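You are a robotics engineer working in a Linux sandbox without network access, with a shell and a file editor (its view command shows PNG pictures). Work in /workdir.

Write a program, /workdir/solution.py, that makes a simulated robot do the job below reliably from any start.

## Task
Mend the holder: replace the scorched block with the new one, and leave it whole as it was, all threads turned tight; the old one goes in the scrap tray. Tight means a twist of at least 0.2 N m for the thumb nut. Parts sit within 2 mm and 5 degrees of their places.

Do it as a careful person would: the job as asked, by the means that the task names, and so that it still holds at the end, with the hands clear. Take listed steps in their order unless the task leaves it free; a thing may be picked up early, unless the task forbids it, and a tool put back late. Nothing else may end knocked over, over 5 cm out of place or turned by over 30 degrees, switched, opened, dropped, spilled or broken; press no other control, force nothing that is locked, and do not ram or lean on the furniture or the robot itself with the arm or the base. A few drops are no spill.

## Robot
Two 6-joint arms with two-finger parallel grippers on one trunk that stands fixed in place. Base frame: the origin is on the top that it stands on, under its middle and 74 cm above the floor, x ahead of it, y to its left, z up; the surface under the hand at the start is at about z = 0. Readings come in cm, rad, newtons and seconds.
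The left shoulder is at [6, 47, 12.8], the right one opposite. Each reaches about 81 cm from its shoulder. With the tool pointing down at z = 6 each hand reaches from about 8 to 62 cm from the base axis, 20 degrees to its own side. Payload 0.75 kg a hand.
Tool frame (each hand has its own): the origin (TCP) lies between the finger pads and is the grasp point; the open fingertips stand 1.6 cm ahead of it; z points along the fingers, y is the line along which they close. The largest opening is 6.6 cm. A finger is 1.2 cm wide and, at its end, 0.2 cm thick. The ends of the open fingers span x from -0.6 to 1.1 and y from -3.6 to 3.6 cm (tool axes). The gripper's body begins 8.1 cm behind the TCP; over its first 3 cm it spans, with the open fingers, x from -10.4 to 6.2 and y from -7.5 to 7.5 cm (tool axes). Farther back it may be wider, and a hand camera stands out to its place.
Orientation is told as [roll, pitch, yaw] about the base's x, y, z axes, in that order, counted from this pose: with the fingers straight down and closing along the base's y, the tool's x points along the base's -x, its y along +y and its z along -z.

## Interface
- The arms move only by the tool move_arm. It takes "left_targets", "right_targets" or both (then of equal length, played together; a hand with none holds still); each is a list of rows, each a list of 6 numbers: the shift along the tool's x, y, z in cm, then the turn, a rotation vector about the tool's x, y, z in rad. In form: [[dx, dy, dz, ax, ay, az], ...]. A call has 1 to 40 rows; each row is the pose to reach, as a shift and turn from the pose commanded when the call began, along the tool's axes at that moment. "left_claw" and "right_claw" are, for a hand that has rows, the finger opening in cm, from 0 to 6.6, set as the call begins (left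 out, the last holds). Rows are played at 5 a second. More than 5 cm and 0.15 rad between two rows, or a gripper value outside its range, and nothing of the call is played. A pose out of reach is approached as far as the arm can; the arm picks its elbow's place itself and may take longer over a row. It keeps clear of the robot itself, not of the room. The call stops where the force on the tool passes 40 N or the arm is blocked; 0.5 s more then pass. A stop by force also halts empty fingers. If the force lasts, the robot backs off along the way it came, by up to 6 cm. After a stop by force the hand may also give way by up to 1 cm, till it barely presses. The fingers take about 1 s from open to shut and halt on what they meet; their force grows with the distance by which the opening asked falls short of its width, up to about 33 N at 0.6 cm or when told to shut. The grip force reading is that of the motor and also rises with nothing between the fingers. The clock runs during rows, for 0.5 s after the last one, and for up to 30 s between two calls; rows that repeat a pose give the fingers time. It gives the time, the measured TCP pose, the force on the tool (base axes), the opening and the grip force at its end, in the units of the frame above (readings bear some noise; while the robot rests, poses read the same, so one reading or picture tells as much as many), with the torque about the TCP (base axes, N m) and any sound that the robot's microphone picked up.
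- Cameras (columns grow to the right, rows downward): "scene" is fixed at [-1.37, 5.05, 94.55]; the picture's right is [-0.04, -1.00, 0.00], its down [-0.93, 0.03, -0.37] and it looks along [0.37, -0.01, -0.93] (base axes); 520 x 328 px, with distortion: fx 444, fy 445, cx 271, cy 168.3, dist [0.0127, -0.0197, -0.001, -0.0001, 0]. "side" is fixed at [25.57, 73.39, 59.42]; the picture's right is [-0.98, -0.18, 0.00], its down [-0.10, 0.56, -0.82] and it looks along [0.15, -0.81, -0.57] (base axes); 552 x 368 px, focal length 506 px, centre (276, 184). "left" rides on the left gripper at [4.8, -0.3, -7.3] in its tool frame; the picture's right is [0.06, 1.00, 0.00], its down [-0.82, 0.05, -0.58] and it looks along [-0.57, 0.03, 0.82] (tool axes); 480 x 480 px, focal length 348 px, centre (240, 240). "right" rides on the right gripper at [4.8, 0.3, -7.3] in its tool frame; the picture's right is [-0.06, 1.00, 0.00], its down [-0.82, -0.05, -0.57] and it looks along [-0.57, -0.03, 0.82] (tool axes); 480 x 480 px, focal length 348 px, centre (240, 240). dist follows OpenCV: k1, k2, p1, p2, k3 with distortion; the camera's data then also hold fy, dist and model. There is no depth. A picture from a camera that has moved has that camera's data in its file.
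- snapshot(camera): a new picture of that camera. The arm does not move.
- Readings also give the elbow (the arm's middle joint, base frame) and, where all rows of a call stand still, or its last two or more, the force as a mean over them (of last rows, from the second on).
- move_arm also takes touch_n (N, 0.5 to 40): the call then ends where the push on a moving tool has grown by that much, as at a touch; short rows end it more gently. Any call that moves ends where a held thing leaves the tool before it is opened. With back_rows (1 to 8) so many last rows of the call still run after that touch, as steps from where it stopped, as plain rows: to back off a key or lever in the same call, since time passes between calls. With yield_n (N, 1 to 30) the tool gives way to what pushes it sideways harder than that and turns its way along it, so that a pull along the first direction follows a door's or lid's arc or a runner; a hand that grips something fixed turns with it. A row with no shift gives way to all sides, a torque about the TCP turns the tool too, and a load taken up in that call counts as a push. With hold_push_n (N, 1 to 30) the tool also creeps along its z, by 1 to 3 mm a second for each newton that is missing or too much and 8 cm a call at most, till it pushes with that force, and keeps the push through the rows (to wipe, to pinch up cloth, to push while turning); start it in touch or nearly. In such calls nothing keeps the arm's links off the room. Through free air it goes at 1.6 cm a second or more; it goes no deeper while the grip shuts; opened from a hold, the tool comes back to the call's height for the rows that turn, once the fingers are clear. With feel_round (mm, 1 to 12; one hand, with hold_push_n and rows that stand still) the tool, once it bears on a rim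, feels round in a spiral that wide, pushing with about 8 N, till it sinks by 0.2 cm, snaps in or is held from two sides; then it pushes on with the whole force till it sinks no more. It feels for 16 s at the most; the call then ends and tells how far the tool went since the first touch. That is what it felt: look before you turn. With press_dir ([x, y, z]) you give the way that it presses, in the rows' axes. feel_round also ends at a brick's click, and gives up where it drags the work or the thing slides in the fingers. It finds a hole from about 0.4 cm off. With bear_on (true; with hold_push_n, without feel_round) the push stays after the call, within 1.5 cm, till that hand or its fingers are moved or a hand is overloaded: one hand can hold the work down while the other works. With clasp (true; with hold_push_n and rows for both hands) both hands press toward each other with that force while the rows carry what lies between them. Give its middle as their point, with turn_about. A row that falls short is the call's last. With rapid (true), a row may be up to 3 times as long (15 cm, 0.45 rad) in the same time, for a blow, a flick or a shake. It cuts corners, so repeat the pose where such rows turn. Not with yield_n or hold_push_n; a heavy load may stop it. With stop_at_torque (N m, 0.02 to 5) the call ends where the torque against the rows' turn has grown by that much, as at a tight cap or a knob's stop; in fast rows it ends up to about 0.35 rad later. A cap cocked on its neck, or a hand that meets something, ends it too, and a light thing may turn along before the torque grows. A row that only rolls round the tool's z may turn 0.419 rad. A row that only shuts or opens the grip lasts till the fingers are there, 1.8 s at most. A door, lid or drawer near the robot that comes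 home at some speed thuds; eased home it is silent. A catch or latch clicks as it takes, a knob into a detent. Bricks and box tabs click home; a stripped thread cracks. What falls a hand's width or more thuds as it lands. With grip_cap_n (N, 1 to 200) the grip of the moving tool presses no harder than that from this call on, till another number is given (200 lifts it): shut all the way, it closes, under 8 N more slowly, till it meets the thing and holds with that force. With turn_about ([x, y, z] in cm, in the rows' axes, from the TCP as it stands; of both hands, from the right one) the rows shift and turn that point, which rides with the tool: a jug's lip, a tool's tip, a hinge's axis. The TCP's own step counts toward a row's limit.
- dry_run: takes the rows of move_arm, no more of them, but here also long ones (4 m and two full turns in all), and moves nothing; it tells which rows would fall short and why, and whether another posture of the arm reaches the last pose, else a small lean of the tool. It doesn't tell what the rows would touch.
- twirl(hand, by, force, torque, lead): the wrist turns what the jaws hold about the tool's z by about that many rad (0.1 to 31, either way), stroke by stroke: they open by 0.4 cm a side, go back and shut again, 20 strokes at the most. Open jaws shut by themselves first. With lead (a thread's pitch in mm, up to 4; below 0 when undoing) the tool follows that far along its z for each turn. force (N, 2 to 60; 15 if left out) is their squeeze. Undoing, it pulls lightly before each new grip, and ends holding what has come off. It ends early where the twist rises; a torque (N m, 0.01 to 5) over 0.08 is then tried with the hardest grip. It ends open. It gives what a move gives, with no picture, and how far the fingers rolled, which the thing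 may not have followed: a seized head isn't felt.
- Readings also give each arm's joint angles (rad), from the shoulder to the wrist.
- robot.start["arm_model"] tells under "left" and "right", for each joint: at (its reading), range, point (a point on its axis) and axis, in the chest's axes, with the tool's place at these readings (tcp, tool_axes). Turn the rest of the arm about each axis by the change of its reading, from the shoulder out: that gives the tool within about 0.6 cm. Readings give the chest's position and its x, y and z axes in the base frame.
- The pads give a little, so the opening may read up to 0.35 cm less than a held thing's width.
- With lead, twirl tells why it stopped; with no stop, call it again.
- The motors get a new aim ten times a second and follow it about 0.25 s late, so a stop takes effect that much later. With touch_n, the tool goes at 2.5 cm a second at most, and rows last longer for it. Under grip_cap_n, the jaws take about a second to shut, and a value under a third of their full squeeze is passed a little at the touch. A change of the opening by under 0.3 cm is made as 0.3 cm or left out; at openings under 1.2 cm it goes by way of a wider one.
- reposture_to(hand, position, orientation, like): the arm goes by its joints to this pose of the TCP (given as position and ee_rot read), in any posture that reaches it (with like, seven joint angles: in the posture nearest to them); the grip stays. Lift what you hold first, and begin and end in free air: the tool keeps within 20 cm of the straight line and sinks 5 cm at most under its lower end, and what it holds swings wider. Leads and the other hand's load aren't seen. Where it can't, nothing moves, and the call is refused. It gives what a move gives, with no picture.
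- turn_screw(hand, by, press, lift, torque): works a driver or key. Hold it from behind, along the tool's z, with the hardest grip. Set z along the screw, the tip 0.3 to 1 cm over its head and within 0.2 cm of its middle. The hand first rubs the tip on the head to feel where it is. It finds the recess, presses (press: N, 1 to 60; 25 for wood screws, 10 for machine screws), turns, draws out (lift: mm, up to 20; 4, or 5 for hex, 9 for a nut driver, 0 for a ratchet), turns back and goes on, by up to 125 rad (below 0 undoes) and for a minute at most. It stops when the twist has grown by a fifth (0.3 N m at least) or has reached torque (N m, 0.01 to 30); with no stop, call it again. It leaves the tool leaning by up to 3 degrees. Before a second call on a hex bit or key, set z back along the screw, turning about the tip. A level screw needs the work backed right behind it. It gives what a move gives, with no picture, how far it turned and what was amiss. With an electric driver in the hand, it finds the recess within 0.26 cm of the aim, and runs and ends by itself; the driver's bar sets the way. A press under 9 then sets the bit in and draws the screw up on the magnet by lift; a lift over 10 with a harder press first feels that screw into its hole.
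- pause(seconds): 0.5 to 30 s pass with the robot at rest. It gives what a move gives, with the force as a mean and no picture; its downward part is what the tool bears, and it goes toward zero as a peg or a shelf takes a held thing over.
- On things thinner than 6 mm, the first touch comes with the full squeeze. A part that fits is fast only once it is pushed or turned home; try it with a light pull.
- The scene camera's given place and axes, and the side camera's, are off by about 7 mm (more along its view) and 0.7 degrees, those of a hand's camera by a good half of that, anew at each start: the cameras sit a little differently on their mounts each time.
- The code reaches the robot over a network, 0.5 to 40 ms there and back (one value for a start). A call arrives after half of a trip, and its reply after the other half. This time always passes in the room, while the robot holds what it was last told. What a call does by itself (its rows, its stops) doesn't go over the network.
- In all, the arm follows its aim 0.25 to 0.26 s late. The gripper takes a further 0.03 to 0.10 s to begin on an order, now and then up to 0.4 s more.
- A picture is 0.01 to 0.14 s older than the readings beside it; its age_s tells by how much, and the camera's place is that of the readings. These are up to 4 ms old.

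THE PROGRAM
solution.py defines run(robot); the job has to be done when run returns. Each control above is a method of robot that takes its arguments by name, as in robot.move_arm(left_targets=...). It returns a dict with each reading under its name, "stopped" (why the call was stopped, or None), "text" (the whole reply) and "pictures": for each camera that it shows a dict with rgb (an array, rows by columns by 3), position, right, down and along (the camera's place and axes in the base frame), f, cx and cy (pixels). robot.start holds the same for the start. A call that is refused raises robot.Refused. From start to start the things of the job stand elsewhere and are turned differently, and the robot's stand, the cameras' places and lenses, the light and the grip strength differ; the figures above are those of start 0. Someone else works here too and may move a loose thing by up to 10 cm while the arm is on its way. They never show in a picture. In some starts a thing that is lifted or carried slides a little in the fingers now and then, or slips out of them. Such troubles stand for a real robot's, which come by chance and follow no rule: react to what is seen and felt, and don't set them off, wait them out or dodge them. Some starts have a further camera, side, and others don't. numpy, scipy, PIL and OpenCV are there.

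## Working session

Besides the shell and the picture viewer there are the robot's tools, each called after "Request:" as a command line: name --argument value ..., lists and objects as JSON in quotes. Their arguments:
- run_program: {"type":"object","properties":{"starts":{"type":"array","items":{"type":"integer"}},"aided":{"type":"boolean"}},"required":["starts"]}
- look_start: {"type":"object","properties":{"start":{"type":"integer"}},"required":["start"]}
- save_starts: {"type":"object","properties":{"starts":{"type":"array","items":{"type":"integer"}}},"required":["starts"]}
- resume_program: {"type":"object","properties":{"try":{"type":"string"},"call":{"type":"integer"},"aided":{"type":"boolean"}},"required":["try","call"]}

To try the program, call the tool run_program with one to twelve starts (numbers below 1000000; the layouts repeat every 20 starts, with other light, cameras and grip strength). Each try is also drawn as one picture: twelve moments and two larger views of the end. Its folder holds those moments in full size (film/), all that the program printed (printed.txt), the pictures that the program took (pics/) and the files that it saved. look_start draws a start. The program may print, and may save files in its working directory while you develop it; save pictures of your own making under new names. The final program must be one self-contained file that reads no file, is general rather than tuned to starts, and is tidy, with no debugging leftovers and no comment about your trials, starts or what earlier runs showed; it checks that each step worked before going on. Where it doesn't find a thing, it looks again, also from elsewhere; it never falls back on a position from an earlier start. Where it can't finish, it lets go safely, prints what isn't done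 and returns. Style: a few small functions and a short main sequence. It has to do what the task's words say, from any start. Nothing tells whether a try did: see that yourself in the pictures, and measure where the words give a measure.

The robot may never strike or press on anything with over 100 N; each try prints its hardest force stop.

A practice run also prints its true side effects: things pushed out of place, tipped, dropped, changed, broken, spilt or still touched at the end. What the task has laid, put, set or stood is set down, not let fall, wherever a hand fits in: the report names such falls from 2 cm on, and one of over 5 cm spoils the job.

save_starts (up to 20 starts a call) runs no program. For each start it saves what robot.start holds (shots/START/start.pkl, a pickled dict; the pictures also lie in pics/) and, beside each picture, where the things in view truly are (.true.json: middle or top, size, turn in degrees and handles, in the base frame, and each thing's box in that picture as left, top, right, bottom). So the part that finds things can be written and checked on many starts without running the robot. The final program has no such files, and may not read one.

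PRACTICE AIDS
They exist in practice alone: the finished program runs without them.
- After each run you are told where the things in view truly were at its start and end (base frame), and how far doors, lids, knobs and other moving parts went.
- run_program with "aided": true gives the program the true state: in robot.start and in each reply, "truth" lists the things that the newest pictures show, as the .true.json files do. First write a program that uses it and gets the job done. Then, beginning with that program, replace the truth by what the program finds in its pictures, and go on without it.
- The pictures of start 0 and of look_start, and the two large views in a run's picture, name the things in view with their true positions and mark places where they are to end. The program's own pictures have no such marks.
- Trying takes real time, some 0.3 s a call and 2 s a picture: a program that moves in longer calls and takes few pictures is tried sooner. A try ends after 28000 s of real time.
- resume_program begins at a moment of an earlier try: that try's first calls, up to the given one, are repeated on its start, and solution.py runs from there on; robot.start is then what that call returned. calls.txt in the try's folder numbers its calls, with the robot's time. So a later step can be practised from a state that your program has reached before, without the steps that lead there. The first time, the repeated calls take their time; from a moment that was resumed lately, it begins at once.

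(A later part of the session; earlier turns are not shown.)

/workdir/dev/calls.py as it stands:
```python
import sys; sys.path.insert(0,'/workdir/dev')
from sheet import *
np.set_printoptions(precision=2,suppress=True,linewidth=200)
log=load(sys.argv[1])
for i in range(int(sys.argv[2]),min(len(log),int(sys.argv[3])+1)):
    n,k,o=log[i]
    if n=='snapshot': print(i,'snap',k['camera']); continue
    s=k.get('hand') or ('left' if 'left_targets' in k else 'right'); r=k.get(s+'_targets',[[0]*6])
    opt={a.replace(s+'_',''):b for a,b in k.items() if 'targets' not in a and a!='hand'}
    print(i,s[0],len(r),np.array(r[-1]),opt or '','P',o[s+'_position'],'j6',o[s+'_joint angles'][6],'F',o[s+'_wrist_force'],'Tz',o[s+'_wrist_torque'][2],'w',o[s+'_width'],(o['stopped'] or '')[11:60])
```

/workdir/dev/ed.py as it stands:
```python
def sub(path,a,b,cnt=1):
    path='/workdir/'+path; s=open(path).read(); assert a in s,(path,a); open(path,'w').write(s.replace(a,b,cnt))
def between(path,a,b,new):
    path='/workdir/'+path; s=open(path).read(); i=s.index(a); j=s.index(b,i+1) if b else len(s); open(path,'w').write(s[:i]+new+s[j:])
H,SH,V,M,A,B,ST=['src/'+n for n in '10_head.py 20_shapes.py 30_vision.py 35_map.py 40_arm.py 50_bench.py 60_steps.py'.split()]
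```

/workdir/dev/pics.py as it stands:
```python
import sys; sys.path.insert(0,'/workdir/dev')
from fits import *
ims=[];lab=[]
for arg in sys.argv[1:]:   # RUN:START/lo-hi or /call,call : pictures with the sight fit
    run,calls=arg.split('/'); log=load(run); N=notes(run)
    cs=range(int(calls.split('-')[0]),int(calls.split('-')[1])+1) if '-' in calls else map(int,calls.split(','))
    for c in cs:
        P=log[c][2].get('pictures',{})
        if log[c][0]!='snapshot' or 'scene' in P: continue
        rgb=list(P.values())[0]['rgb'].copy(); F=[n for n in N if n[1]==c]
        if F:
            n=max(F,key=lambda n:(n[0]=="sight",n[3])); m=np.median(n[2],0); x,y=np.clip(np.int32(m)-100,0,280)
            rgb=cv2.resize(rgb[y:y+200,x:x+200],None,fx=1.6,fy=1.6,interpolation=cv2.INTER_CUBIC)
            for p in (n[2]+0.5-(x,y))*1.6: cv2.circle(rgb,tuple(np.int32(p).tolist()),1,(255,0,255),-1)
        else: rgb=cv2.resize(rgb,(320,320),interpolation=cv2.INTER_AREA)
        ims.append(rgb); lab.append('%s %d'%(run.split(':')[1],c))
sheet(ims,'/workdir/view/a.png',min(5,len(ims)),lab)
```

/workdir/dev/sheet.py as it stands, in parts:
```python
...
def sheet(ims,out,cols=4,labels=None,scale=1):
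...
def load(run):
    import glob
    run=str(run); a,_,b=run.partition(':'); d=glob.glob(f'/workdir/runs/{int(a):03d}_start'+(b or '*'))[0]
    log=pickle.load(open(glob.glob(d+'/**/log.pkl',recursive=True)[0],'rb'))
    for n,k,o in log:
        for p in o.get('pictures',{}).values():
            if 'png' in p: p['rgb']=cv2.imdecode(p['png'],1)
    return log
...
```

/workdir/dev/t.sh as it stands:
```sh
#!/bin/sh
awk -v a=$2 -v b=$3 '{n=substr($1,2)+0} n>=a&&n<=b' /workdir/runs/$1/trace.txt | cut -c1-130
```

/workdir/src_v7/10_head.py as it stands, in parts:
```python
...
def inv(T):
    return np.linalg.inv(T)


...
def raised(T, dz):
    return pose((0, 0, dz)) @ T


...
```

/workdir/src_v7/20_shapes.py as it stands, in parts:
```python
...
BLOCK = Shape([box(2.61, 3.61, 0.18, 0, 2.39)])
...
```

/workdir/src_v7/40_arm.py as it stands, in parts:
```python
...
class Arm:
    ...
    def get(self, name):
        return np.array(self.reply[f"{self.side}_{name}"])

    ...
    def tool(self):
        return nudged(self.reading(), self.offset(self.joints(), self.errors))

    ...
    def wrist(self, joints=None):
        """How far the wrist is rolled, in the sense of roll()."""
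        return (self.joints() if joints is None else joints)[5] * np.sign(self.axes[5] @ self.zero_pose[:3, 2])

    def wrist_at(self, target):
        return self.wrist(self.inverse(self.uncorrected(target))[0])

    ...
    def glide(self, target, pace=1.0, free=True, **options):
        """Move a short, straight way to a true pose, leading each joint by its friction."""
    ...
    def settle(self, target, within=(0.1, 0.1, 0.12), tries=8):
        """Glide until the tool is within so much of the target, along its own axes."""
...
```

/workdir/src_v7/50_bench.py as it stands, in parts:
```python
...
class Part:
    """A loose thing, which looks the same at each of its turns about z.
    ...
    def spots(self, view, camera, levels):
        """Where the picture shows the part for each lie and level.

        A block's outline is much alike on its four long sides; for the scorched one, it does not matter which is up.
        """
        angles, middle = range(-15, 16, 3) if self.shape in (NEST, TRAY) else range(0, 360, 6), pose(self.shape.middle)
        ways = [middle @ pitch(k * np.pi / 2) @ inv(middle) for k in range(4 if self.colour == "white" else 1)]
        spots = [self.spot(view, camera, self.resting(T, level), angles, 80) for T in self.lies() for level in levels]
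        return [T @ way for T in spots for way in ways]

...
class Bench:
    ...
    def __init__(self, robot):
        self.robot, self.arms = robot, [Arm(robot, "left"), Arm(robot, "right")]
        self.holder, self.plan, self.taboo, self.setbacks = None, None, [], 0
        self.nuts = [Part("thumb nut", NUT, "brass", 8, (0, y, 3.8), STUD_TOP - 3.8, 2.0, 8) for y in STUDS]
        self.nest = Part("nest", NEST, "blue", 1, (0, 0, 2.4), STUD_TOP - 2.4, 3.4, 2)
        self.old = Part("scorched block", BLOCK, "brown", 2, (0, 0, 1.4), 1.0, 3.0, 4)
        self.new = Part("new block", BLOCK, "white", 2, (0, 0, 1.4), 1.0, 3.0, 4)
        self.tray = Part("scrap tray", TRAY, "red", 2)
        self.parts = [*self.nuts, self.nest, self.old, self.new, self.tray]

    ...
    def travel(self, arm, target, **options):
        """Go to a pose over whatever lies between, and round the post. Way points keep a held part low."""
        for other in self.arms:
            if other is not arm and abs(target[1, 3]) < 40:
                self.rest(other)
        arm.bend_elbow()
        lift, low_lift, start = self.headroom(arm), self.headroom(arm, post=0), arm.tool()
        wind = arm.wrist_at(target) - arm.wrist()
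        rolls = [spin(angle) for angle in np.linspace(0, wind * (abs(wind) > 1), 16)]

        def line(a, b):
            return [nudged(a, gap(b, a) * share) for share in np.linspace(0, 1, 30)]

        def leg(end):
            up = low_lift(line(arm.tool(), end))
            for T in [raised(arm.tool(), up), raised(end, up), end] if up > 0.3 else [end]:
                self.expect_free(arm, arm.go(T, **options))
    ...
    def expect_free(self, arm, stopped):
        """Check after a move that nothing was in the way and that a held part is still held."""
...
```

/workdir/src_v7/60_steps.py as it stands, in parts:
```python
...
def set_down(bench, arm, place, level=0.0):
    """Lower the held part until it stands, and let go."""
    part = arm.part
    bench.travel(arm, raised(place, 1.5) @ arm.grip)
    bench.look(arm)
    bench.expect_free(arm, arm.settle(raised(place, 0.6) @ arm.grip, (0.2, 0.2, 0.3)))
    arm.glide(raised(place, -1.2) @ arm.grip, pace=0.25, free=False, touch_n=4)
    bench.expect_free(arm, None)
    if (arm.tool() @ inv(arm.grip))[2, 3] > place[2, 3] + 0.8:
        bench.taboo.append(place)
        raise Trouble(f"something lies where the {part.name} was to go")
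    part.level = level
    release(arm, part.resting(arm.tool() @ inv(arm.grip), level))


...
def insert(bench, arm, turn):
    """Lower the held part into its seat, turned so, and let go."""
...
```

Request:
run_program --starts '[208,209,210,211,212,213,214,215,218,219]' --aided true

```text
start 208: the program ran to its end; ended at 1197 s after 735 calls; force stops 0; side effects: none; picture: runs/042_start208/film.png
truly, at the start (base frame, cm): block middle [41.9, 16.9, 1.7], turned 93.0 degrees; connector nest middle [29.5, 10.0, 4.2], turned -90.0 degrees; thumb nut middle [29.5, 16.4, 4.6], turned -90.0 degrees; thumb nut middle [29.5, 3.6, 4.6], turned -90.0 degrees; scorched block middle [29.5, 10.0, 3.1], turned -90.0 degrees; scrap tray top [36.6, -11.1, 0.4], turned -85.0 degrees; scrap tray middle [36.6, -11.1, 1.4], turned -85.0 degrees; test holder leaflet middle [56.8, 17.0, 13.3], turned -88.0 degrees; parts bin middle [37.0, 66.0, 5.0], turned -88.0 degrees
truly, at the end (base frame, cm): block middle [29.5, 10.0, 3.1], turned 90.0 degrees; connector nest middle [29.5, 10.0, 4.2], turned -90.0 degrees; thumb nut middle [29.5, 16.4, 4.6], turned 37.0 degrees; thumb nut middle [29.5, 3.6, 4.6], turned 26.0 degrees; scorched block middle [37.2, -12.5, 2.1], turned -85.0 degrees; scrap tray top [36.6, -11.1, 0.4], turned -85.0 degrees; parts bin middle [37.0, -47.0, 5.0], turned -92.0 degrees; parts bin middle [37.0, 66.0, 5.0], turned -88.0 degrees; scrap tray middle [36.6, -11.1, 1.4], turned -85.0 degrees; harness clip middle [63.9, -44.6, 1.2], turned -20.0 degrees
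[104] Trouble: dropped thumb nut
[190] Trouble: dropped nest
[214] Trouble: the nest slipped out of the fingers
[231] Trouble: dropped scorched block
[253] Trouble: dropped scorched block
[264] Trouble: there is no room to take the toppled scorched block
[358] Trouble: dropped new block
[498] Trouble: dropped thumb nut
[523] Trouble: the hand did not get where it was sent
The holder is mended.

start 209: the program ran to its end; ended at 1182 s after 723 calls; force stops 0; side effects: none; picture: runs/042_start209/film.png
truly, at the start (base frame, cm): block middle [24.0, 18.3, 1.7], turned 81.0 degrees; connector nest middle [29.5, 10.0, 4.2], turned -90.0 degrees; thumb nut middle [29.5, 16.4, 4.6], turned -90.0 degrees; thumb nut middle [29.5, 3.6, 4.6], turned -90.0 degrees; scorched block middle [29.5, 10.0, 3.1], turned -90.0 degrees; scrap tray top [24.4, -16.3, 0.4], turned -123.0 degrees; scrap tray middle [24.4, -16.3, 1.4], turned -123.0 degrees; test holder leaflet middle [59.3, 15.1, 13.3], turned -78.0 degrees; parts bin middle [37.0, 66.0, 5.0], turned -88.0 degrees
truly, at the end (base frame, cm): block middle [29.5, 10.0, 3.1], turned 90.0 degrees; connector nest middle [29.5, 10.0, 4.2], turned -90.0 degrees; thumb nut middle [29.5, 16.4, 4.6], turned 174.0 degrees; thumb nut middle [29.5, 3.6, 4.6], turned -18.0 degrees; scorched block middle [24.7, -16.4, 2.1], turned -123.0 degrees; scrap tray top [24.4, -16.3, 0.4], turned -123.0 degrees; parts bin middle [37.0, -47.0, 5.0], turned -92.0 degrees; parts bin middle [37.0, 66.0, 5.0], turned -88.0 degrees; scrap tray middle [24.4, -16.3, 1.4], turned -123.0 degrees
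[286] Trouble: dropped new block
[315] Trouble: dropped new block
[451] Trouble: dropped thumb nut
[489] Trouble: dropped thumb nut
[590] Trouble: dropped thumb nut
[620] Trouble: dropped thumb nut
The holder is mended.

start 210: the program ran to its end; ended at 1062 s after 632 calls; force stops 0; side effects: none; picture: runs/042_start210/film.png
truly, at the start (base frame, cm): block middle [22.3, 12.2, 1.7], turned -73.0 degrees; connector nest middle [24.5, 0.0, 4.2], turned -90.0 degrees; thumb nut middle [24.5, 6.4, 4.6], turned -90.0 degrees; thumb nut middle [24.5, -6.4, 4.6], turned -90.0 degrees; scorched block middle [24.5, 0.0, 3.1], turned -90.0 degrees; scrap tray top [21.8, -26.9, 0.4], turned -77.0 degrees; test holder leaflet middle [55.9, 11.0, 13.3], turned -94.0 degrees; scrap tray middle [21.8, -26.9, 1.4], turned -77.0 degrees
truly, at the end (base frame, cm): block middle [24.5, 0.0, 3.1], turned -90.0 degrees; connector nest middle [24.5, 0.0, 4.2], turned -90.0 degrees; thumb nut middle [24.5, 6.4, 4.6], turned 7.0 degrees; thumb nut middle [24.5, -6.4, 4.6], turned 178.0 degrees; scorched block middle [22.0, -26.6, 2.1], turned -167.0 degrees; scrap tray top [21.8, -26.9, 0.4], turned -77.0 degrees; parts bin middle [32.0, 56.0, 5.0], turned -88.0 degrees; parts bin middle [32.0, -57.0, 5.0], turned -92.0 degrees; scrap tray middle [21.8, -26.9, 1.4], turned -77.0 degrees; harness clip middle [58.9, -54.6, 1.2], turned -20.0 degrees; parts bin middle [61.0, -57.0, 5.0], turned -88.0 degrees; wire coil middle [63.0, 57.0, 1.4], turned 79.0 degrees; harness clip middle [61.1, -59.8, 1.2], turned 10.0 degrees
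[177] Trouble: dropped thumb nut
[228] Trouble: dropped scorched block
[259] Trouble: dropped scorched block
[316] Trouble: dropped new block
[338] Trouble: dropped new block
[346] Trouble: the new block is not where it was
[356] Trouble: the hand did not get where it was sent
The holder is mended.

start 211: the program ran to its end; ended at 1246 s after 711 calls; force stops 0; side effects: none; picture: runs/042_start211/film.png
truly, at the start (base frame, cm): block middle [48.5, 21.0, 1.7], turned 173.0 degrees; connector nest middle [29.5, 0.0, 4.2], turned -90.0 degrees; thumb nut middle [29.5, 6.4, 4.6], turned -90.0 degrees; thumb nut middle [29.5, -6.4, 4.6], turned -90.0 degrees; scorched block middle [29.5, 0.0, 3.1], turned -90.0 degrees; scrap tray top [23.6, -22.8, 0.4], turned -125.0 degrees; test holder leaflet middle [55.5, -9.0, 13.3], turned -84.0 degrees; scrap tray middle [23.6, -22.8, 1.4], turned -125.0 degrees
truly, at the end (base frame, cm): block middle [29.5, 0.0, 3.1], turned 90.0 degrees; connector nest middle [29.4, 0.0, 4.2], turned 90.0 degrees; thumb nut middle [29.5, 6.4, 4.6], turned 121.0 degrees; thumb nut middle [29.5, -6.4, 4.6], turned 130.0 degrees; scorched block middle [22.9, -23.5, 2.1], turned -125.0 degrees; scrap tray top [23.6, -22.8, 0.4], turned -125.0 degrees; parts bin middle [37.0, 56.0, 5.0], turned -88.0 degrees; parts bin middle [37.0, -57.0, 5.0], turned -92.0 degrees; scrap tray middle [23.6, -22.8, 1.4], turned -125.0 degrees
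[180] Trouble: dropped thumb nut
[329] Trouble: dropped nest
[342] Trouble: there is no room to take the toppled nest
[351] Trouble: there is no room to take the toppled nest
[359] Trouble: the nest is not where it was
[385] Trouble: the fingers missed the nest
[435] Trouble: dropped nest
[594] Trouble: dropped thumb nut
The holder is mended.

start 212: the program ran to its end; ended at 750 s after 455 calls; force stops 0; side effects: none; picture: runs/042_start212/film.png
truly, at the start (base frame, cm): block middle [37.3, 18.1, 1.7], turned 98.0 degrees; connector nest middle [29.5, 0.0, 4.2], turned -90.0 degrees; thumb nut middle [29.5, 6.4, 4.6], turned -90.0 degrees; thumb nut middle [29.5, -6.4, 4.6], turned -90.0 degrees; scorched block middle [29.5, 0.0, 3.1], turned -90.0 degrees; scrap tray top [27.3, -23.5, 0.4], turned -94.0 degrees; scrap tray middle [27.3, -23.5, 1.4], turned -94.0 degrees; test holder leaflet middle [60.6, -4.4, 13.3], turned -91.0 degrees; parts bin middle [37.0, -57.0, 5.0], turned -92.0 degrees
truly, at the end (base frame, cm): block middle [37.3, 18.1, 1.7], turned 98.0 degrees; connector nest middle [18.7, -0.6, 1.8], turned -90.0 degrees; thumb nut middle [45.0, 3.9, 0.8], turned -167.0 degrees; thumb nut middle [38.9, -6.6, 0.8], turned -171.0 degrees; scorched block middle [20.2, -13.2, 1.3], turned 111.0 degrees; scrap tray top [27.3, -23.6, 0.4], turned -93.0 degrees; parts bin middle [37.0, -57.0, 5.0], turned -92.0 degrees; parts bin middle [37.0, 56.0, 5.0], turned -88.0 degrees; scrap tray middle [27.3, -23.6, 1.4], turned -93.0 degrees
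[186] Trouble: dropped thumb nut
[207] Trouble: dropped nest
[262] Trouble: dropped scorched block
[282] Trouble: the scorched block does not show in the fingers
[312] Trouble: the fingers missed the scorched block
[332] Trouble: the fingers missed the scorched block
[356] Trouble: the scorched block is not in sight
[368] Trouble: the fingers missed the scorched block
[383] Trouble: the fingers missed the scorched block
[414] Trouble: the fingers missed the scorched block
[437] Trouble: the scorched block is not in sight
[450] Trouble: the fingers missed the scorched block
Not done: scrap the scorched block; fit the new block; fit the nest; screw the thumb nuts on tight; check the result

start 213: the program ran to its end; ended at 980 s after 610 calls; force stops 0; side effects: none; picture: runs/042_start213/film.png
truly, at the start (base frame, cm): block middle [16.9, 22.2, 1.7], turned -148.0 degrees; connector nest middle [24.5, 15.0, 4.2], turned -90.0 degrees; thumb nut middle [24.5, 21.4, 4.6], turned -90.0 degrees; thumb nut middle [24.5, 8.6, 4.6], turned -90.0 degrees; scorched block middle [24.5, 15.0, 3.1], turned -90.0 degrees; scrap tray top [28.8, -3.2, 0.4], turned -82.0 degrees; parts bin middle [32.0, -42.0, 5.0], turned -92.0 degrees; harness clip middle [58.9, -39.6, 1.2], turned -20.0 degrees; parts bin middle [61.0, -42.0, 5.0], turned -88.0 degrees; harness clip middle [61.1, -44.8, 1.2], turned 10.0 degrees; harness clip middle [67.0, -41.8, 1.2], turned -82.0 degrees; parts bin middle [32.0, 71.0, 5.0], turned -88.0 degrees; test holder leaflet middle [51.5, 20.8, 13.3], turned -78.0 degrees
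truly, at the end (base frame, cm): block middle [24.5, 15.0, 3.1], turned -90.0 degrees; connector nest middle [24.5, 15.1, 4.2], turned -90.0 degrees; thumb nut middle [24.5, 21.4, 4.6], turned -27.0 degrees; thumb nut middle [24.5, 8.6, 4.6], turned 36.0 degrees; scorched block middle [28.8, -3.1, 2.1], turned -82.0 degrees; scrap tray top [28.8, -3.2, 0.4], turned -82.0 degrees; parts bin middle [32.0, -42.0, 5.0], turned -92.0 degrees; parts bin middle [32.0, 71.0, 5.0], turned -88.0 degrees; test holder leaflet middle [51.5, 20.8, 13.3], turned -78.0 degrees; harness clip middle [58.9, -39.6, 1.2], turned -20.0 degrees; harness clip middle [61.1, -44.8, 1.2], turned 10.0 degrees; parts bin middle [61.0, -42.0, 5.0], turned -88.0 degrees
[204] Trouble: dropped nest
[220] Trouble: dropped scorched block
[239] Trouble: dropped scorched block
[251] Trouble: the scorched block has turned
[340] Trouble: dropped nest
[401] Trouble: dropped thumb nut
[428] Trouble: the thumb nut is stuck
The holder is mended.

start 214: the program ran to its end; ended at 1142 s after 684 calls; force stops 0; side effects: none; picture: runs/042_start214/film.png
truly, at the start (base frame, cm): block middle [21.3, 13.3, 1.7], turned -80.0 degrees; connector nest middle [29.5, 10.0, 4.2], turned -90.0 degrees; thumb nut middle [29.5, 16.4, 4.6], turned -90.0 degrees; thumb nut middle [29.5, 3.6, 4.6], turned -90.0 degrees; scorched block middle [29.5, 10.0, 3.1], turned -90.0 degrees; scrap tray top [38.4, -10.7, 0.4], turned -105.0 degrees; scrap tray middle [38.4, -10.7, 1.4], turned -105.0 degrees; test holder leaflet middle [61.2, 21.4, 13.3], turned -92.0 degrees
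truly, at the end (base frame, cm): block middle [29.5, 10.0, 3.1], turned -90.0 degrees; connector nest middle [29.5, 10.0, 4.2], turned -90.0 degrees; thumb nut middle [29.5, 16.4, 4.6], turned 45.0 degrees; thumb nut middle [29.5, 3.6, 4.6], turned -58.0 degrees; scorched block middle [38.6, -10.7, 2.1], turned -105.0 degrees; scrap tray top [38.4, -10.7, 0.4], turned -105.0 degrees; parts bin middle [37.0, -47.0, 5.0], turned -92.0 degrees; parts bin middle [37.0, 66.0, 5.0], turned -88.0 degrees
[207] Trouble: dropped nest
[234] Trouble: dropped nest
[256] Trouble: dropped scorched block
[400] Trouble: dropped thumb nut
[413] Trouble: the hand did not get where it was sent
[462] Trouble: dropped thumb nut
[586] Trouble: the thumb nut is not where it was
The holder is mended.

start 215: the program ran to its end; ended at 1263 s after 763 calls; force stops 0; side effects: none; picture: runs/042_start215/film.png
truly, at the start (base frame, cm): block middle [32.8, 9.7, 1.7], turned -67.0 degrees; connector nest middle [24.5, 10.0, 4.2], turned -90.0 degrees; thumb nut middle [24.5, 16.4, 4.6], turned -90.0 degrees; thumb nut middle [24.5, 3.6, 4.6], turned -90.0 degrees; scorched block middle [24.5, 10.0, 3.1], turned -90.0 degrees; scrap tray top [21.7, -12.0, 0.4], turned -57.0 degrees; test holder leaflet middle [52.9, 17.8, 13.3], turned -89.0 degrees; scrap tray middle [21.7, -12.0, 1.4], turned -57.0 degrees; parts bin middle [32.0, 66.0, 5.0], turned -88.0 degrees; parts bin middle [32.0, -47.0, 5.0], turned -92.0 degrees
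truly, at the end (base frame, cm): block middle [24.5, 10.0, 3.1], turned -90.0 degrees; connector nest middle [24.5, 9.9, 4.2], turned -90.0 degrees; thumb nut middle [24.5, 16.4, 4.6], turned 24.0 degrees; thumb nut middle [24.5, 3.6, 4.6], turned 106.0 degrees; scorched block middle [21.6, -12.0, 2.1], turned -56.0 degrees; scrap tray top [21.5, -12.1, 0.4], turned -56.0 degrees; parts bin middle [32.0, -47.0, 5.0], turned -92.0 degrees; parts bin middle [32.0, 66.0, 5.0], turned -88.0 degrees; harness clip middle [58.9, -44.6, 1.2], turned -20.0 degrees; test holder leaflet middle [52.9, 17.8, 13.3], turned -89.0 degrees; scrap tray middle [21.5, -12.1, 1.4], turned -56.0 degrees; parts bin middle [61.0, -47.0, 5.0], turned -88.0 degrees; harness clip middle [61.1, -49.8, 1.2], turned 10.0 degrees
[177] Trouble: dropped thumb nut
[196] Trouble: dropped nest
[222] Trouble: dropped nest
[358] Trouble: the nest is not where it was
[452] Trouble: dropped thumb nut
[482] Trouble: dropped thumb nut
[650] Trouble: dropped thumb nut
The holder is mended.

start 218: the program ran to its end; ended at 1118 s after 671 calls; force stops 0; side effects: none; picture: runs/042_start218/film.png
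truly, at the start (base frame, cm): block middle [32.5, 1.4, 1.7], turned 97.0 degrees; connector nest middle [24.5, 0.0, 4.2], turned -90.0 degrees; thumb nut middle [24.5, 6.4, 4.6], turned -90.0 degrees; thumb nut middle [24.5, -6.4, 4.6], turned -90.0 degrees; scorched block middle [24.5, 0.0, 3.1], turned -90.0 degrees; scrap tray top [22.9, -23.8, 0.4], turned -98.0 degrees; test holder leaflet middle [51.8, 7.5, 13.3], turned -108.0 degrees; scrap tray middle [22.9, -23.8, 1.4], turned -98.0 degrees
truly, at the end (base frame, cm): block middle [24.5, 0.0, 3.1], turned 90.0 degrees; connector nest middle [24.5, 0.0, 4.2], turned -90.0 degrees; thumb nut middle [24.5, 6.4, 4.6], turned -173.0 degrees; thumb nut middle [24.5, -6.4, 4.6], turned -139.0 degrees; scorched block middle [23.1, -23.4, 2.1], turned -97.0 degrees; scrap tray top [22.9, -23.8, 0.4], turned -98.0 degrees; parts bin middle [32.0, 56.0, 5.0], turned -88.0 degrees; parts bin middle [32.0, -57.0, 5.0], turned -92.0 degrees; scrap tray middle [22.9, -23.8, 1.4], turned -98.0 degrees; harness clip middle [58.9, -54.6, 1.2], turned -20.0 degrees; parts bin middle [61.0, -57.0, 5.0], turned -88.0 degrees
[186] Trouble: dropped thumb nut
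[205] Trouble: dropped nest
[295] Trouble: dropped new block
[487] Trouble: dropped thumb nut
The holder is mended.

start 219: the program ran to its end; ended at 1900 s after 1028 calls; force stops 0; side effects: none; picture: runs/042_start219/film.png
truly, at the start (base frame, cm): block middle [12.6, 3.3, 1.7], turned 36.0 degrees; connector nest middle [24.5, 0.0, 4.2], turned -90.0 degrees; thumb nut middle [24.5, 6.4, 4.6], turned -90.0 degrees; thumb nut middle [24.5, -6.4, 4.6], turned -90.0 degrees; scorched block middle [24.5, 0.0, 3.1], turned -90.0 degrees; scrap tray top [22.0, -24.1, 0.4], turned -97.0 degrees; test holder leaflet middle [55.0, 10.5, 13.3], turned -75.0 degrees; scrap tray middle [22.0, -24.1, 1.4], turned -97.0 degrees
truly, at the end (base frame, cm): block middle [24.5, 0.0, 3.1], turned 90.0 degrees; connector nest middle [24.5, 0.0, 4.2], turned 90.0 degrees; thumb nut middle [24.5, 6.4, 4.6], turned 4.0 degrees; thumb nut middle [24.5, -6.4, 4.6], turned 160.0 degrees; scorched block middle [24.0, -24.0, 1.7], turned 83.0 degrees; scrap tray top [22.0, -24.1, 0.4], turned -97.0 degrees; parts bin middle [32.0, 56.0, 5.0], turned -88.0 degrees; parts bin middle [32.0, -57.0, 5.0], turned -92.0 degrees; scrap tray middle [22.0, -24.1, 1.4], turned -97.0 degrees; harness clip middle [58.9, -54.6, 1.2], turned -20.0 degrees; parts bin middle [61.0, -57.0, 5.0], turned -88.0 degrees; wire coil middle [63.0, 57.0, 1.4], turned 79.0 degrees
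[112] Trouble: the thumb nut slipped out of the fingers
[228] Trouble: dropped nest
[251] Trouble: dropped nest
[269] Trouble: dropped scorched block
[288] Trouble: dropped scorched block
[301] Trouble: the hand did not get where it was sent
[326] Trouble: the hand did not get where it was sent
[329] While setting down: the hand did not get where it was sent
[332] While setting down: the hand did not get where it was sent
[335] While setting down: the hand did not get where it was sent
[383] Trouble: the fingers missed the scorched block
[429] Trouble: the hand did not get where it was sent
[447] Trouble: the hand did not get where it was sent
[460] Trouble: the hand did not get where it was sent
[492] Trouble: dropped new block
[522] Trouble: dropped new block
[627] Trouble: the nest is not where it was
[727] Trouble: dropped thumb nut
[748] Trouble: dropped thumb nut
[761] Trouble: the hand did not get where it was sent
[781] Trouble: the thumb nut is stuck
[789] Trouble: the hand did not get where it was sent
[876] Trouble: the thumb nut slipped out of the fingers
[901] Trouble: dropped thumb nut
[927] Trouble: dropped thumb nut
The holder is mended.
```

```bash
cd /workdir && dev/t.sh 042_start212 262 335 | grep -v " fit \| find \| turn \|> " | cut -c1-110; python3 dev/calls.py 42:212 309 312 | cut -c1-150; echo; dev/t.sh 042_start219 288 345 | grep -v " fit \| find \| turn \|> " | cut -c1-110
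```

```text
[262] DROP scorched block [-0.84 -6.96  5.96]
[262] TROUBLE dropped scorched block
[269]  sight scorched block 1.19 0.78 tilt 0 | 0.93 0.69 tilt 70 | [ 25.27 -13.06   0.93] cpu 11
[272]  sight scorched block 1.12 0.69 tilt 0 | 0.45 0.39 tilt 68 | [ 25.21 -13.2    1.07] cpu 1
[274]  sight scorched block 1.18 0.85 tilt 0 | [ 25.16 -13.28   0.82] cpu 0
[282] TROUBLE the scorched block does not show in the fingers
[286] held 0.32 [-0.14 -0.35  3.56] [0.6 1. ]
[288] STOP row 6 (right hand): touch
[300]  sight scorched block 1.30 0.88 tilt 0 | 0.89 0.76 tilt 23 | [ 16.57 -14.36   1.03] cpu 4
[303]  sight scorched block 1.20 0.81 tilt 0 | [ 16.44 -14.27   0.84] cpu 0
[305]  sight scorched block 1.24 0.87 tilt 0 | [ 16.38 -14.32   0.81] cpu 0
[312] TROUBLE the fingers missed the scorched block
[320]  sight scorched block 1.25 0.81 tilt 0 | 1.01 0.76 tilt 26 | [ 17.42 -13.91   1.19] cpu 4
[323]  sight scorched block 1.11 0.66 tilt 0 | 0.76 0.54 tilt 20 | [ 17.38 -13.95   1.22] cpu 0
[325]  sight scorched block 1.11 0.68 tilt 0 | [ 17.3  -14.03   1.07] cpu 0
[332] TROUBLE the fingers missed the scorched block
309 r 2 [-0.35 -0.36 -0.19  0.   -0.01  0.02] {'touch_n': 12} P [16.3, -14.93, 2.88] j6 -0.639 F [-1.7, -1.8, 0.7] Tz 0.08 w 3.8 
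310 r 2 [-0.22  0.11 -0.62  0.02 -0.02 -0.  ] {'touch_n': 12} P [16.4, -14.79, 3.08] j6 -0.628 F [0.6, 0.4, -0.7] Tz 0.04 w 3.8 
311 r 2 [ 0.38  0.15  0.86 -0.02  0.02 -0.01] {'touch_n': 12} P [16.39, -14.8, 2.95] j6 -0.628 F [-0.2, -0.9, 0.2] Tz -0.05 w 3.8 
312 r 1 [0. 0. 0. 0. 0. 0.] {'grip_cap_n': 34, 'claw': 0.0} P [16.37, -14.81, 2.96] j6 -0.628 F [-1.0, -2.1, 5.7] Tz -0.05 w 3.42 

[288] DROP scorched block [0.06 0.6  3.15]
[288] TROUBLE dropped scorched block
[297]  sight scorched block 1.21 0.84 tilt 44 | 1.01 0.65 tilt 178 | [24.63 -0.85  3.4 ] cpu 15
[297]   true [([24.5, 0.1, 3.2], 135)]
[301] TROUBLE the hand did not get where it was sent
[306]  sight scorched block 1.14 0.81 tilt 44 | 1.00 0.70 tilt 88 | [24.54 -0.96  3.4 ] cpu 10
[306]   true [([24.5, 0.1, 3.2], 135)]
[310]  sight scorched block 1.30 0.98 tilt 44 | 0.90 0.62 tilt 66 | [24.67 -0.85  3.51] cpu 1
[310]   true [([24.5, 0.1, 3.2], 135)]
[312]  sight scorched block 0.90 0.84 tilt 48 | [24.66 -0.84  3.41] cpu 0
[312]   true [([24.5, 0.1, 3.2], 135)]
[320] held 0.77 [0.51 0.02 2.04] [-7.4 -0.3]
[325] held 0.66 [0.51 0.02 2.17] [-7.9 -0. ]
[326] STOP row 3 (right hand): touch
[326] TROUBLE the hand did not get where it was sent
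[328] held 0.81 [0.48 0.01 2.2 ] [-7.6  0.3]
[329] STOP row 2 (right hand): touch
[329] TROUBLE the hand did not get where it was sent
[331] held 0.85 [0.45 0.   2.23] [-7.3  0.9]
[332] STOP row 2 (right hand): touch
[332] TROUBLE the hand did not get where it was sent
[334] held 0.87 [ 0.46 -0.    2.22] [-7.4  1.1]
[335] STOP row 2 (right hand): touch
[335] TROUBLE the hand did not get where it was sent
[336] STOP row 2 (right hand): touch
```

```bash
cd /workdir && python3 dev/pics.py 42:212/269,274,282,300,305 && echo ok
```

```text
ok
```

View /workdir/view/a.png

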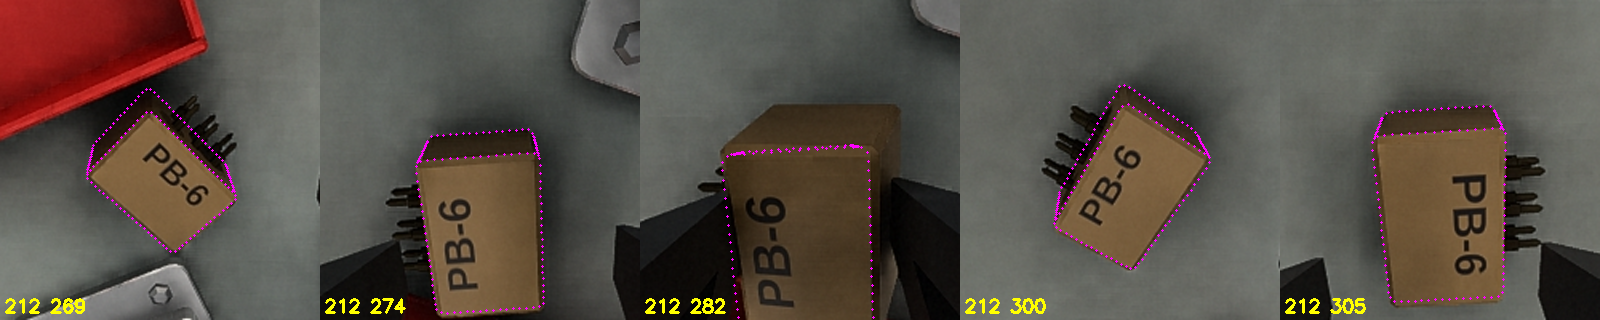

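```bash
cd /workdir && python3 - <<'E'
import sys; sys.path.insert(0,'dev')
from ed import *
sub(B,'''        self.old = Part("scorched block", BLOCK, "brown", 2, (0, 0, 1.4), 1.0, 3.0, 4)
''','''        self.old = Part("scorched block", BLOCK, "brown", 2, (0, 0, 1.4), 1.0, 3.0, 2)
''')
sub(B,'''        A block's outline is much alike on its four long sides; for the scorched one, it does not matter which is up.
''','''        A block's outline is much alike on its four long sides. The scorched one is taken by its ends, whichever is up.
''')
sub(ST,'''    bench.expect_free(arm, arm.settle(raised(place, 0.6) @ arm.grip, (0.2, 0.2, 0.3)))
    arm.glide(raised(place, -1.2) @ arm.grip, pace=0.25, free=False, touch_n=4)
    bench.expect_free(arm, None)
    if (arm.tool() @ inv(arm.grip))[2, 3] > place[2, 3] + 0.8:
''','''    if not arm.settle(raised(place, 0.6) @ arm.grip, (0.2, 0.2, 0.3)):
        arm.glide(raised(place, -1.2) @ arm.grip, pace=0.25, free=False, touch_n=4)
    bench.expect_free(arm, None)
    if (arm.tool() @ inv(arm.grip) - place)[2, 3] > (1.4 if part is bench.old else 0.8):
''')
E
awk 'length>120' src/*.py; dev/t.sh 042_start219 748 800 | grep -v " fit \| find \| turn \|> " | cut -c1-110;  dev/t.sh 042_start211 329 390 | grep -v " fit \| find \| turn \|> " | cut -c1-110; dev/t.sh 042_start215 350 362 | grep -v " fit \| find \| turn \|> " | cut -c1-110; dev/t.sh 042_start219 620 630 | grep -v " fit \| find \| turn \|> " | cut -c1-110
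```

```text
[748] DROP thumb nut [-0.   -6.56  4.36]
[748] TROUBLE dropped thumb nut
[757]  sight thumb nut 1.33 0.90 tilt 0 | 0.96 0.65 tilt 21 | [24.68 -6.96  5.26] cpu 19
[757]   true [([24.5, -6.4, 5.2], 0)]
[761] TROUBLE the hand did not get where it was sent
[767]  sight thumb nut 1.37 0.95 tilt 0 | 0.87 0.54 tilt 20 | [24.67 -6.98  5.26] cpu 17
[767]   true [([24.5, -6.4, 5.2], 0)]
[769]  sight thumb nut 1.34 0.92 tilt 0 | [24.69 -7.    5.37] cpu 0
[769]   true [([24.5, -6.4, 5.2], 0)]
[771]  sight thumb nut 1.34 0.92 tilt 0 | [24.67 -7.01  5.41] cpu 0
[771]   true [([24.5, -6.4, 5.2], 0)]
[781] TROUBLE the thumb nut is stuck
[789] TROUBLE the hand did not get where it was sent
[329] DROP nest [ 3.67 -1.42  6.45]
[329] TROUBLE dropped nest
[336]  sight nest 1.35 0.96 tilt 90 | 0.88 0.66 tilt 180 | [37.15 -3.75  2.32] cpu 14
[336]   true [([36.8, -1.9, 2.2], 90)]
[341]  sight nest 0.38 0.33 tilt 94 | [37.92 -3.85  1.83] cpu 1
[341]   true []
[342]  sight nest 0.93 0.77 tilt 138 | 0.71 0.55 tilt 89 | [38.42 -3.11  2.28] cpu 28
[342]   true []
[342] TROUBLE there is no room to take the toppled nest
[351]  sight nest 1.31 0.91 tilt 90 | 0.84 0.76 tilt 175 | [40.44  0.85  2.22] cpu 7
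[351]   true [([39.9, 2.6, 2.2], 90)]
[351] TROUBLE there is no room to take the toppled nest
[359]  sight nest 0.49 0.28 tilt 91 | 0.34 0.30 tilt 111 | [36.3  -2.08  2.34] cpu 28
[359]   true []
[359] TROUBLE the nest is not where it was
[367]  sight nest 0.98 0.78 tilt 179 | 0.67 0.72 tilt 90 | [40.26 -0.78  0.83] cpu 7
[367]   true [([39.9, 2.6, 2.2], 90)]
[370]  sight nest 0.70 0.64 tilt 179 | [39.8   1.21 -0.34] cpu 0
[370]   true [([39.9, 2.6, 2.2], 90)]
[374]  sight nest 0.72 0.67 tilt 180 | [39.89  1.05 -0.39] cpu 0
[374]   true [([39.9, 2.6, 2.2], 90)]
[376]  sight nest 0.84 0.66 tilt 179 | [39.83  3.13  0.25] cpu 0
[376]   true [([39.9, 2.6, 2.2], 90)]
[385] TROUBLE the fingers missed the nest
[353]  sight nest 1.37 0.89 tilt 0 | 0.87 0.62 tilt 178 | [13.95 11.9   2.47] cpu 7
[355]  sight nest 1.35 0.87 tilt 0 | [13.97 11.91  2.45] cpu 0
[357]  sight nest 0.01 0.00 tilt 0 | [14.43 12.97  2.51] cpu 0
[357]   true []
[358]  sight nest 0.10 0.15 tilt 80 | 0.02 0.00 tilt 45 | [11.32 12.93  2.43] cpu 7
[358]   true []
[358] TROUBLE the nest is not where it was
[627]  sight nest 0.85 0.48 tilt 92 | 0.82 0.71 tilt 153 | [25.6  23.83  2.58] cpu 7
[627]   true [([26.3, 25.0, 2.2], 90)]
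[627] TROUBLE the nest is not where it was
```

```bash
cd /workdir && python3 dev/calls.py 42:219 758 761 | cut -c1-170; echo; python3 dev/calls.py 42:219 786 789 | cut -c1-170; echo; python3 dev/calls.py 42:214 410 413 | cut -c1-170; echo; python3 dev/calls.py 42:208 520 523 | cut -c1-170; echo; python3 dev/calls.py 42:210 353 356 | cut -c1-170; echo;  python3 dev/calls.py 42:219 298 301 | cut -c1-170; echo;  python3 dev/calls.py 42:219 427 429 | cut -c1-170
```

```text
758 r 6 [ 0.   0.   0.   0.   0.  -2.3]  P [27.14, -5.86, 11.46] j6 -0.005 F [0.0, 1.2, 0.7] Tz -0.1 w 6.58 
759 r 15 [ 38.32 -15.87 -10.    -0.08   0.01   1.08]  P [24.91, -46.62, 23.18] j6 -0.042 F [-0.1, 0.5, -0.8] Tz -0.04 w 6.58 
760 l 8 [ 0.    0.    0.    0.    0.   -2.88]  P [25.07, 47.65, 23.94] j6 2.803 F [0.9, 0.5, 1.3] Tz 0.0 w 6.44 
761 l 19 [13.84 51.85 13.52  0.02 -0.02  1.3 ] {'claw': 6.6} P [25.21, 38.26, 21.96] j6 3.056 F [0.9, 0.1, 0.9] Tz 0.0 w 6.44 

786 r 14 [ 36.57 -16.19  -9.22  -0.05  -0.     1.1 ]  P [24.2, -46.54, 23.23] j6 -0.035 F [-0.1, -0.8, -1.1] Tz -0.04 w 4.87 
787 snap scene
788 l 8 [ 0.    0.    0.    0.    0.   -2.83]  P [24.96, 47.4, 24.06] j6 2.796 F [-0.1, -0.2, -0.5] Tz -0.03 w 6.44 
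789 l 19 [16.14 51.36 12.15 -0.    0.01  1.25] {'claw': 6.6} P [25.08, 37.34, 21.79] j6 3.063 F [0.3, 1.7, 0.1] Tz 0.02 w 6.44 

410 l 6 [0.   0.   0.   0.   0.   2.27]  P [30.54, 2.85, 11.04] j6 0.066 F [-1.9, 4.1, -0.6] Tz 0.05 w 6.57 
411 l 16 [ 38.92  18.5  -14.73   0.    -0.07  -1.04]  P [24.67, 45.78, 23.52] j6 0.033 F [-0.3, 0.0, -2.0] Tz 0.05 w 6.57 
412 r 7 [0.   0.   0.   0.   0.   2.76]  P [24.57, -47.93, 23.41] j6 2.716 F [-0.6, 0.0, 0.0] Tz 0.02 w 4.79 
413 r 18 [ 24.17 -46.42  10.15  -0.01   0.04  -1.17] {'claw': 6.6} P [26.45, -31.24, 19.52] j6 3.058 F [-1.5, -1.7, -1.2] Tz -0.02 w 6.57 

520 r 8 [ 0.    0.    0.    0.    0.   -3.01]  P [29.17, 5.0, 8.79] j6 -2.588 F [1.6, 2.0, 0.5] Tz -0.01 w 2.54 
521 snap right
522 r 3 [-0.05  0.57  1.68  0.    0.01  0.01] {'touch_n': 12} P [29.18, 4.64, 6.62] j6 -2.595 F [2.1, 5.0, 2.1] Tz 0.06 w 2.54 
523 r 2 [ 0.3  -0.12 -0.89  0.01  0.01  0.01] {'touch_n': 12} P [29.17, 4.64, 6.74] j6 -2.595 F [-0.1, 0.0, -1.1] Tz -0.01 w 2.54 row 2 (right hand): the force on the too

353 snap left
354 l 17 [ 25.42  39.23 -14.3   -0.02   0.04  -0.61]  P [26.21, 46.86, 23.14] j6 -0.002 F [0.1, -0.4, -2.2] Tz 0.04 w 6.6 
355 r 8 [0.   0.   0.   0.   0.   2.81]  P [24.35, -48.03, 23.24] j6 2.812 F [0.9, -0.5, -0.3] Tz 0.01 w 5.68 
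356 r 17 [ 13.66 -47.    12.1   -0.02   0.06  -1.27] {'claw': 6.6} P [24.62, -38.77, 21.15] j6 3.056 F [1.2, -0.9, 1.2] Tz 0.06 w 6.6 

298 r 5 [ 0.    0.    0.    0.    0.   -1.76]  P [25.49, -0.5, 9.45] j6 0.005 F [1.1, 1.5, 0.6] Tz -0.05 w 6.58 
299 r 17 [ 43.93 -16.65 -11.64  -0.08   0.01   1.15]  P [24.55, -46.55, 23.35] j6 -0.031 F [-0.8, 1.0, -1.9] Tz -0.03 w 6.58 
300 l 8 [ 0.    0.    0.    0.    0.   -2.83]  P [25.06, 47.64, 24.13] j6 2.761 F [1.3, 0.2, 0.1] Tz -0.03 w 3.85 
301 l 17 [13.51 45.59 15.37  0.25 -0.34  1.23] {'claw': 6.6} P [24.96, 37.56, 21.21] j6 3.058 F [-0.1, 0.6, 0.6] Tz -0.01 w 6.54 

427 l 1 [-0.18 -0.28  2.27 -0.   -0.01  0.01] {'claw': 4.81} P [12.45, 2.74, 6.95] j6 0.487 F [0.8, -0.2, 1.8] Tz 0.07 w 4.87 
428 snap left
429 l 3 [ 0.45  0.07  1.7  -0.01  0.01 -0.01] {'touch_n': 12} P [12.36, 2.87, 5.7] j6 0.494 F [0.9, 0.4, 9.8] Tz -0.03 w 4.87 
```

```bash
cd /workdir && python3 - <<'E'
import sys; sys.path.insert(0,'dev')
from ed import *
sub(B,'''        wind = arm.wrist_at(target) - arm.wrist()
''','''        wind = np.clip(arm.wrist_at(target), -2.2, 2.2) - arm.wrist()
''')
E
python3 dev/calls.py 42:219 414 430 | cut -c1-150;  dev/t.sh 042_start219 414 462 | grep -v " fit \| find \| turn \|> " | cut -c1-110
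```

```text
414 r 1 [-0.17  0.23 -0.45 -0.01 -0.01  0.  ]  P [23.62, -24.68, 6.4] j6 -2.15 F [0.3, -0.3, -2.2] Tz 0.03 w 4.79 
415 r 1 [-0.03  0.07 -0.66 -0.01 -0.   -0.  ]  P [23.6, -24.77, 7.12] j6 -2.15 F [0.2, 0.3, -2.0] Tz -0.01 w 4.79 
416 r 1 [-0.03 -0.07  0.65  0.   -0.    0.  ]  P [23.83, -24.42, 7.16] j6 -2.15 F [0.4, 0.6, 0.7] Tz 0.02 w 4.79 
417 r 6 [0.   0.   0.   0.   0.   2.15]  P [23.76, -24.33, 7.15] j6 -0.017 F [1.0, -1.1, 0.3] Tz 0.09 w 4.79 
418 r 10 [ 17.1  -14.14 -16.83  -0.02   0.04   0.88]  P [24.16, -46.36, 23.28] j6 -0.014 F [-0.1, 1.0, -1.4] Tz -0.03 w 4.79 
419 snap scene
420 snap scene
421 l 4 [ 0.   0.   0.   0.   0.  -1.5]  P [25.38, 47.45, 23.87] j6 1.436 F [0.5, 0.4, 1.1] Tz -0.02 w 6.54 
422 l 17 [44.91 10.39 14.69 -0.01 -0.02  1.49] {'claw': 6.6} P [12.14, 3.75, 9.54] j6 1.464 F [-0.7, 3.1, -0.1] Tz 0.04 w 6.54 
423 snap left
424 l 2 [-1.88  5.57 -0.4   0.   -0.   -0.  ] {'claw': 6.6} P [13.66, 8.61, 9.78] j6 1.407 F [1.2, -3.1, 0.5] Tz 0.07 w 6.54 
425 l 8 [ 1.6  -5.71  1.36  0.03  0.01  0.95] {'claw': 6.6} P [12.53, 3.55, 8.61] j6 0.494 F [-1.7, 3.4, -1.1] Tz 0.01 w 6.54 
426 snap left
427 l 1 [-0.18 -0.28  2.27 -0.   -0.01  0.01] {'claw': 4.81} P [12.45, 2.74, 6.95] j6 0.487 F [0.8, -0.2, 1.8] Tz 0.07 w 4.87 
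428 snap left
429 l 3 [ 0.45  0.07  1.7  -0.01  0.01 -0.01] {'touch_n': 12} P [12.36, 2.87, 5.7] j6 0.494 F [0.9, 0.4, 9.8] Tz -0.03 w 4.87 
430 l 2 [-0.55 -0.02 -1.05  0.01 -0.03  0.  ]  P [12.41, 2.77, 5.72] j6 0.499 F [0.8, -0.6, 5.0] Tz -0.02 w 4.87 
[423]  sight new block 1.23 0.91 tilt 0 | 1.16 0.73 tilt 21 | [12.44  2.61  1.27] cpu 8
[426]  sight new block 1.17 0.83 tilt 0 | 0.92 0.84 tilt 179 | [12.44  2.63  1.3 ] cpu 1
[428]  sight new block 1.19 0.83 tilt 0 | [12.43  2.66  1.27] cpu 0
[429] TROUBLE the hand did not get where it was sent
[437]  sight new block 1.18 0.87 tilt 0 | 0.97 0.70 tilt 48 | [12.49  2.55  1.27] cpu 13
[443]  sight new block 1.19 0.83 tilt 0 | 0.94 0.84 tilt 179 | [12.59  2.59  1.18] cpu 1
[445]  sight new block 1.25 0.89 tilt 1 | [12.58  2.53  1.17] cpu 0
[447] TROUBLE the hand did not get where it was sent
[455]  sight new block 1.21 0.88 tilt 0 | 1.11 0.76 tilt 18 | [12.44  2.57  1.23] cpu 8
[457]  sight new block 1.23 0.87 tilt 0 | 1.02 0.75 tilt 34 | [12.43  2.6   1.29] cpu 1
[459]  sight new block 1.28 0.90 tilt 0 | [12.42  2.64  1.26] cpu 1
[460] TROUBLE the hand did not get where it was sent
```

```bash
cd /workdir && python3 - <<'E'
import sys; sys.path.insert(0,'dev')
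from sheet import *
log=load('42:219')
sc=lambda c:list(log[c][2]['pictures'].values())[0]['rgb']
sheet([sc(420),cv2.resize(sc(428),(328,328)),cv2.resize(sc(459),(328,328))],'view/a.png',3)
for c in (429,446,447,460): print(c,{k:v for k,v in log[c][2].items() if any(s in k for s in('position','ee_rot','wrist_force','wrist_torque')) and 'chest' not in k})
for t in log[420][2]['truth']: print(t['name'],t.get('centre'),t.get('tilt'))
E
python3 dev/calls.py 42:219 466 476 | cut -c1-150
```

```text
429 {'left_position': [12.36, 2.87, 5.7], 'left_ee_rot': [-0.002, -0.028, -0.943], 'left_wrist_force': [0.9, 0.4, 9.8], 'left_wrist_torque': [0.19, -0.17, -0.03], 'right_position': [24.26, -46.4, 23.56], 'right_ee_rot': [0.009, 0.045, 0.04], 'right_wrist_force': [0.2, -0.1, 1.2], 'right_wrist_torque': [0.01, -0.03, -0.05]}
446 {'left_position': [24.98, 47.79, 23.68], 'left_ee_rot': [-0.03, 0.005, 0.005], 'left_wrist_force': [-0.6, 0.0, -0.6], 'left_wrist_torque': [0.04, 0.03, 0.0], 'right_position': [13.27, 2.47, 5.23], 'right_ee_rot': [-0.009, -0.042, -0.909], 'right_wrist_force': [-0.5, -0.4, 4.8], 'right_wrist_torque': [0.11, -0.06, -0.02]}
447 {'left_position': [24.99, 47.79, 23.68], 'left_ee_rot': [-0.03, 0.005, 0.005], 'left_wrist_force': [0.1, -0.3, -0.5], 'left_wrist_torque': [0.0, 0.06, 0.02], 'right_position': [13.27, 2.53, 5.09], 'right_ee_rot': [-0.005, -0.036, -0.909], 'right_wrist_force': [1.8, -0.7, 8.3], 'right_wrist_torque': [0.22, -0.22, 0.06]}
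460 {'left_position': [12.53, 2.88, 5.65], 'left_ee_rot': [-0.002, -0.033, -0.936], 'left_wrist_force': [1.2, 0.1, 8.4], 'left_wrist_torque': [0.14, -0.16, -0.02], 'right_position': [24.29, -46.54, 23.69], 'right_ee_rot': [0.023, 0.054, 0.04], 'right_wrist_force': [0.0, 0.6, -0.7], 'right_wrist_torque': [0.0, -0.01, -0.02]}
block [12.4, 3.3, 1.7] 0
connector nest [13.5, -3.2, 1.9] 178
thumb nut [34.0, 6.3, 0.8] 0
thumb nut [33.7, -6.6, 0.8] 0
scorched block [24.0, -24.0, 1.7] 90
scrap tray None None
parts bin [32.0, 56.0, 5.0] 0
parts bin [32.0, -57.0, 5.0] 0
scrap tray [22.0, -24.1, 1.4] 0
harness clip [58.9, -54.6, 1.2] 0
parts bin [61.0, -57.0, 5.0] 0
wire coil [63.0, 57.0, 1.4] 0
466 l 16 [ 12.93 -42.35  15.48  -0.03   0.     1.21] {'claw': 6.6} P [12.46, 5.34, 9.2] j6 0.244 F [-0.4, 3.0, -0.7] Tz 0.04 w 6.61 
467 snap left
468 l 16 [ 34.71  28.07 -14.18   0.02  -0.    -1.19]  P [25.23, 47.27, 23.48] j6 -0.04 F [-1.8, -0.9, -1.9] Tz 0.03 w 6.61 
469 r 6 [0.   0.   0.   0.   0.   2.38]  P [24.41, -46.6, 23.7] j6 2.328 F [-0.1, 0.0, -1.1] Tz 0.02 w 5.77 
470 r 18 [ 27.89 -40.96  17.02  -0.07  -0.07  -1.43] {'claw': 6.6} P [13.95, 1.66, 7.48] j6 2.353 F [-0.2, -4.4, -0.3] Tz -0.04 w 6.58 
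471 snap right
472 r 1 [ 1.04 -0.18  1.53 -0.01  0.02 -0.02] {'claw': 4.81} P [13.4, 2.7, 6.4] j6 2.346 F [0.3, 0.6, 1.4] Tz -0.01 w 4.79 
473 snap right
474 r 3 [ 0.04 -0.48  1.67  0.01 -0.01  0.01] {'touch_n': 12} P [12.97, 2.36, 4.73] j6 2.347 F [0.0, 1.7, 0.9] Tz 0.03 w 4.79 
475 r 3 [-0.09  0.24  1.98  0.   -0.    0.01] {'touch_n': 12} P [13.01, 2.47, 2.78] j6 2.351 F [0.5, 0.0, 1.3] Tz -0.01 w 4.79 
476 r 1 [0. 0. 0. 0. 0. 0.] {'grip_cap_n': 34, 'claw': 0.0} P [13.01, 2.46, 2.77] j6 2.351 F [0.3, 0.7, 4.5] Tz 0.05 w 3.46 
```

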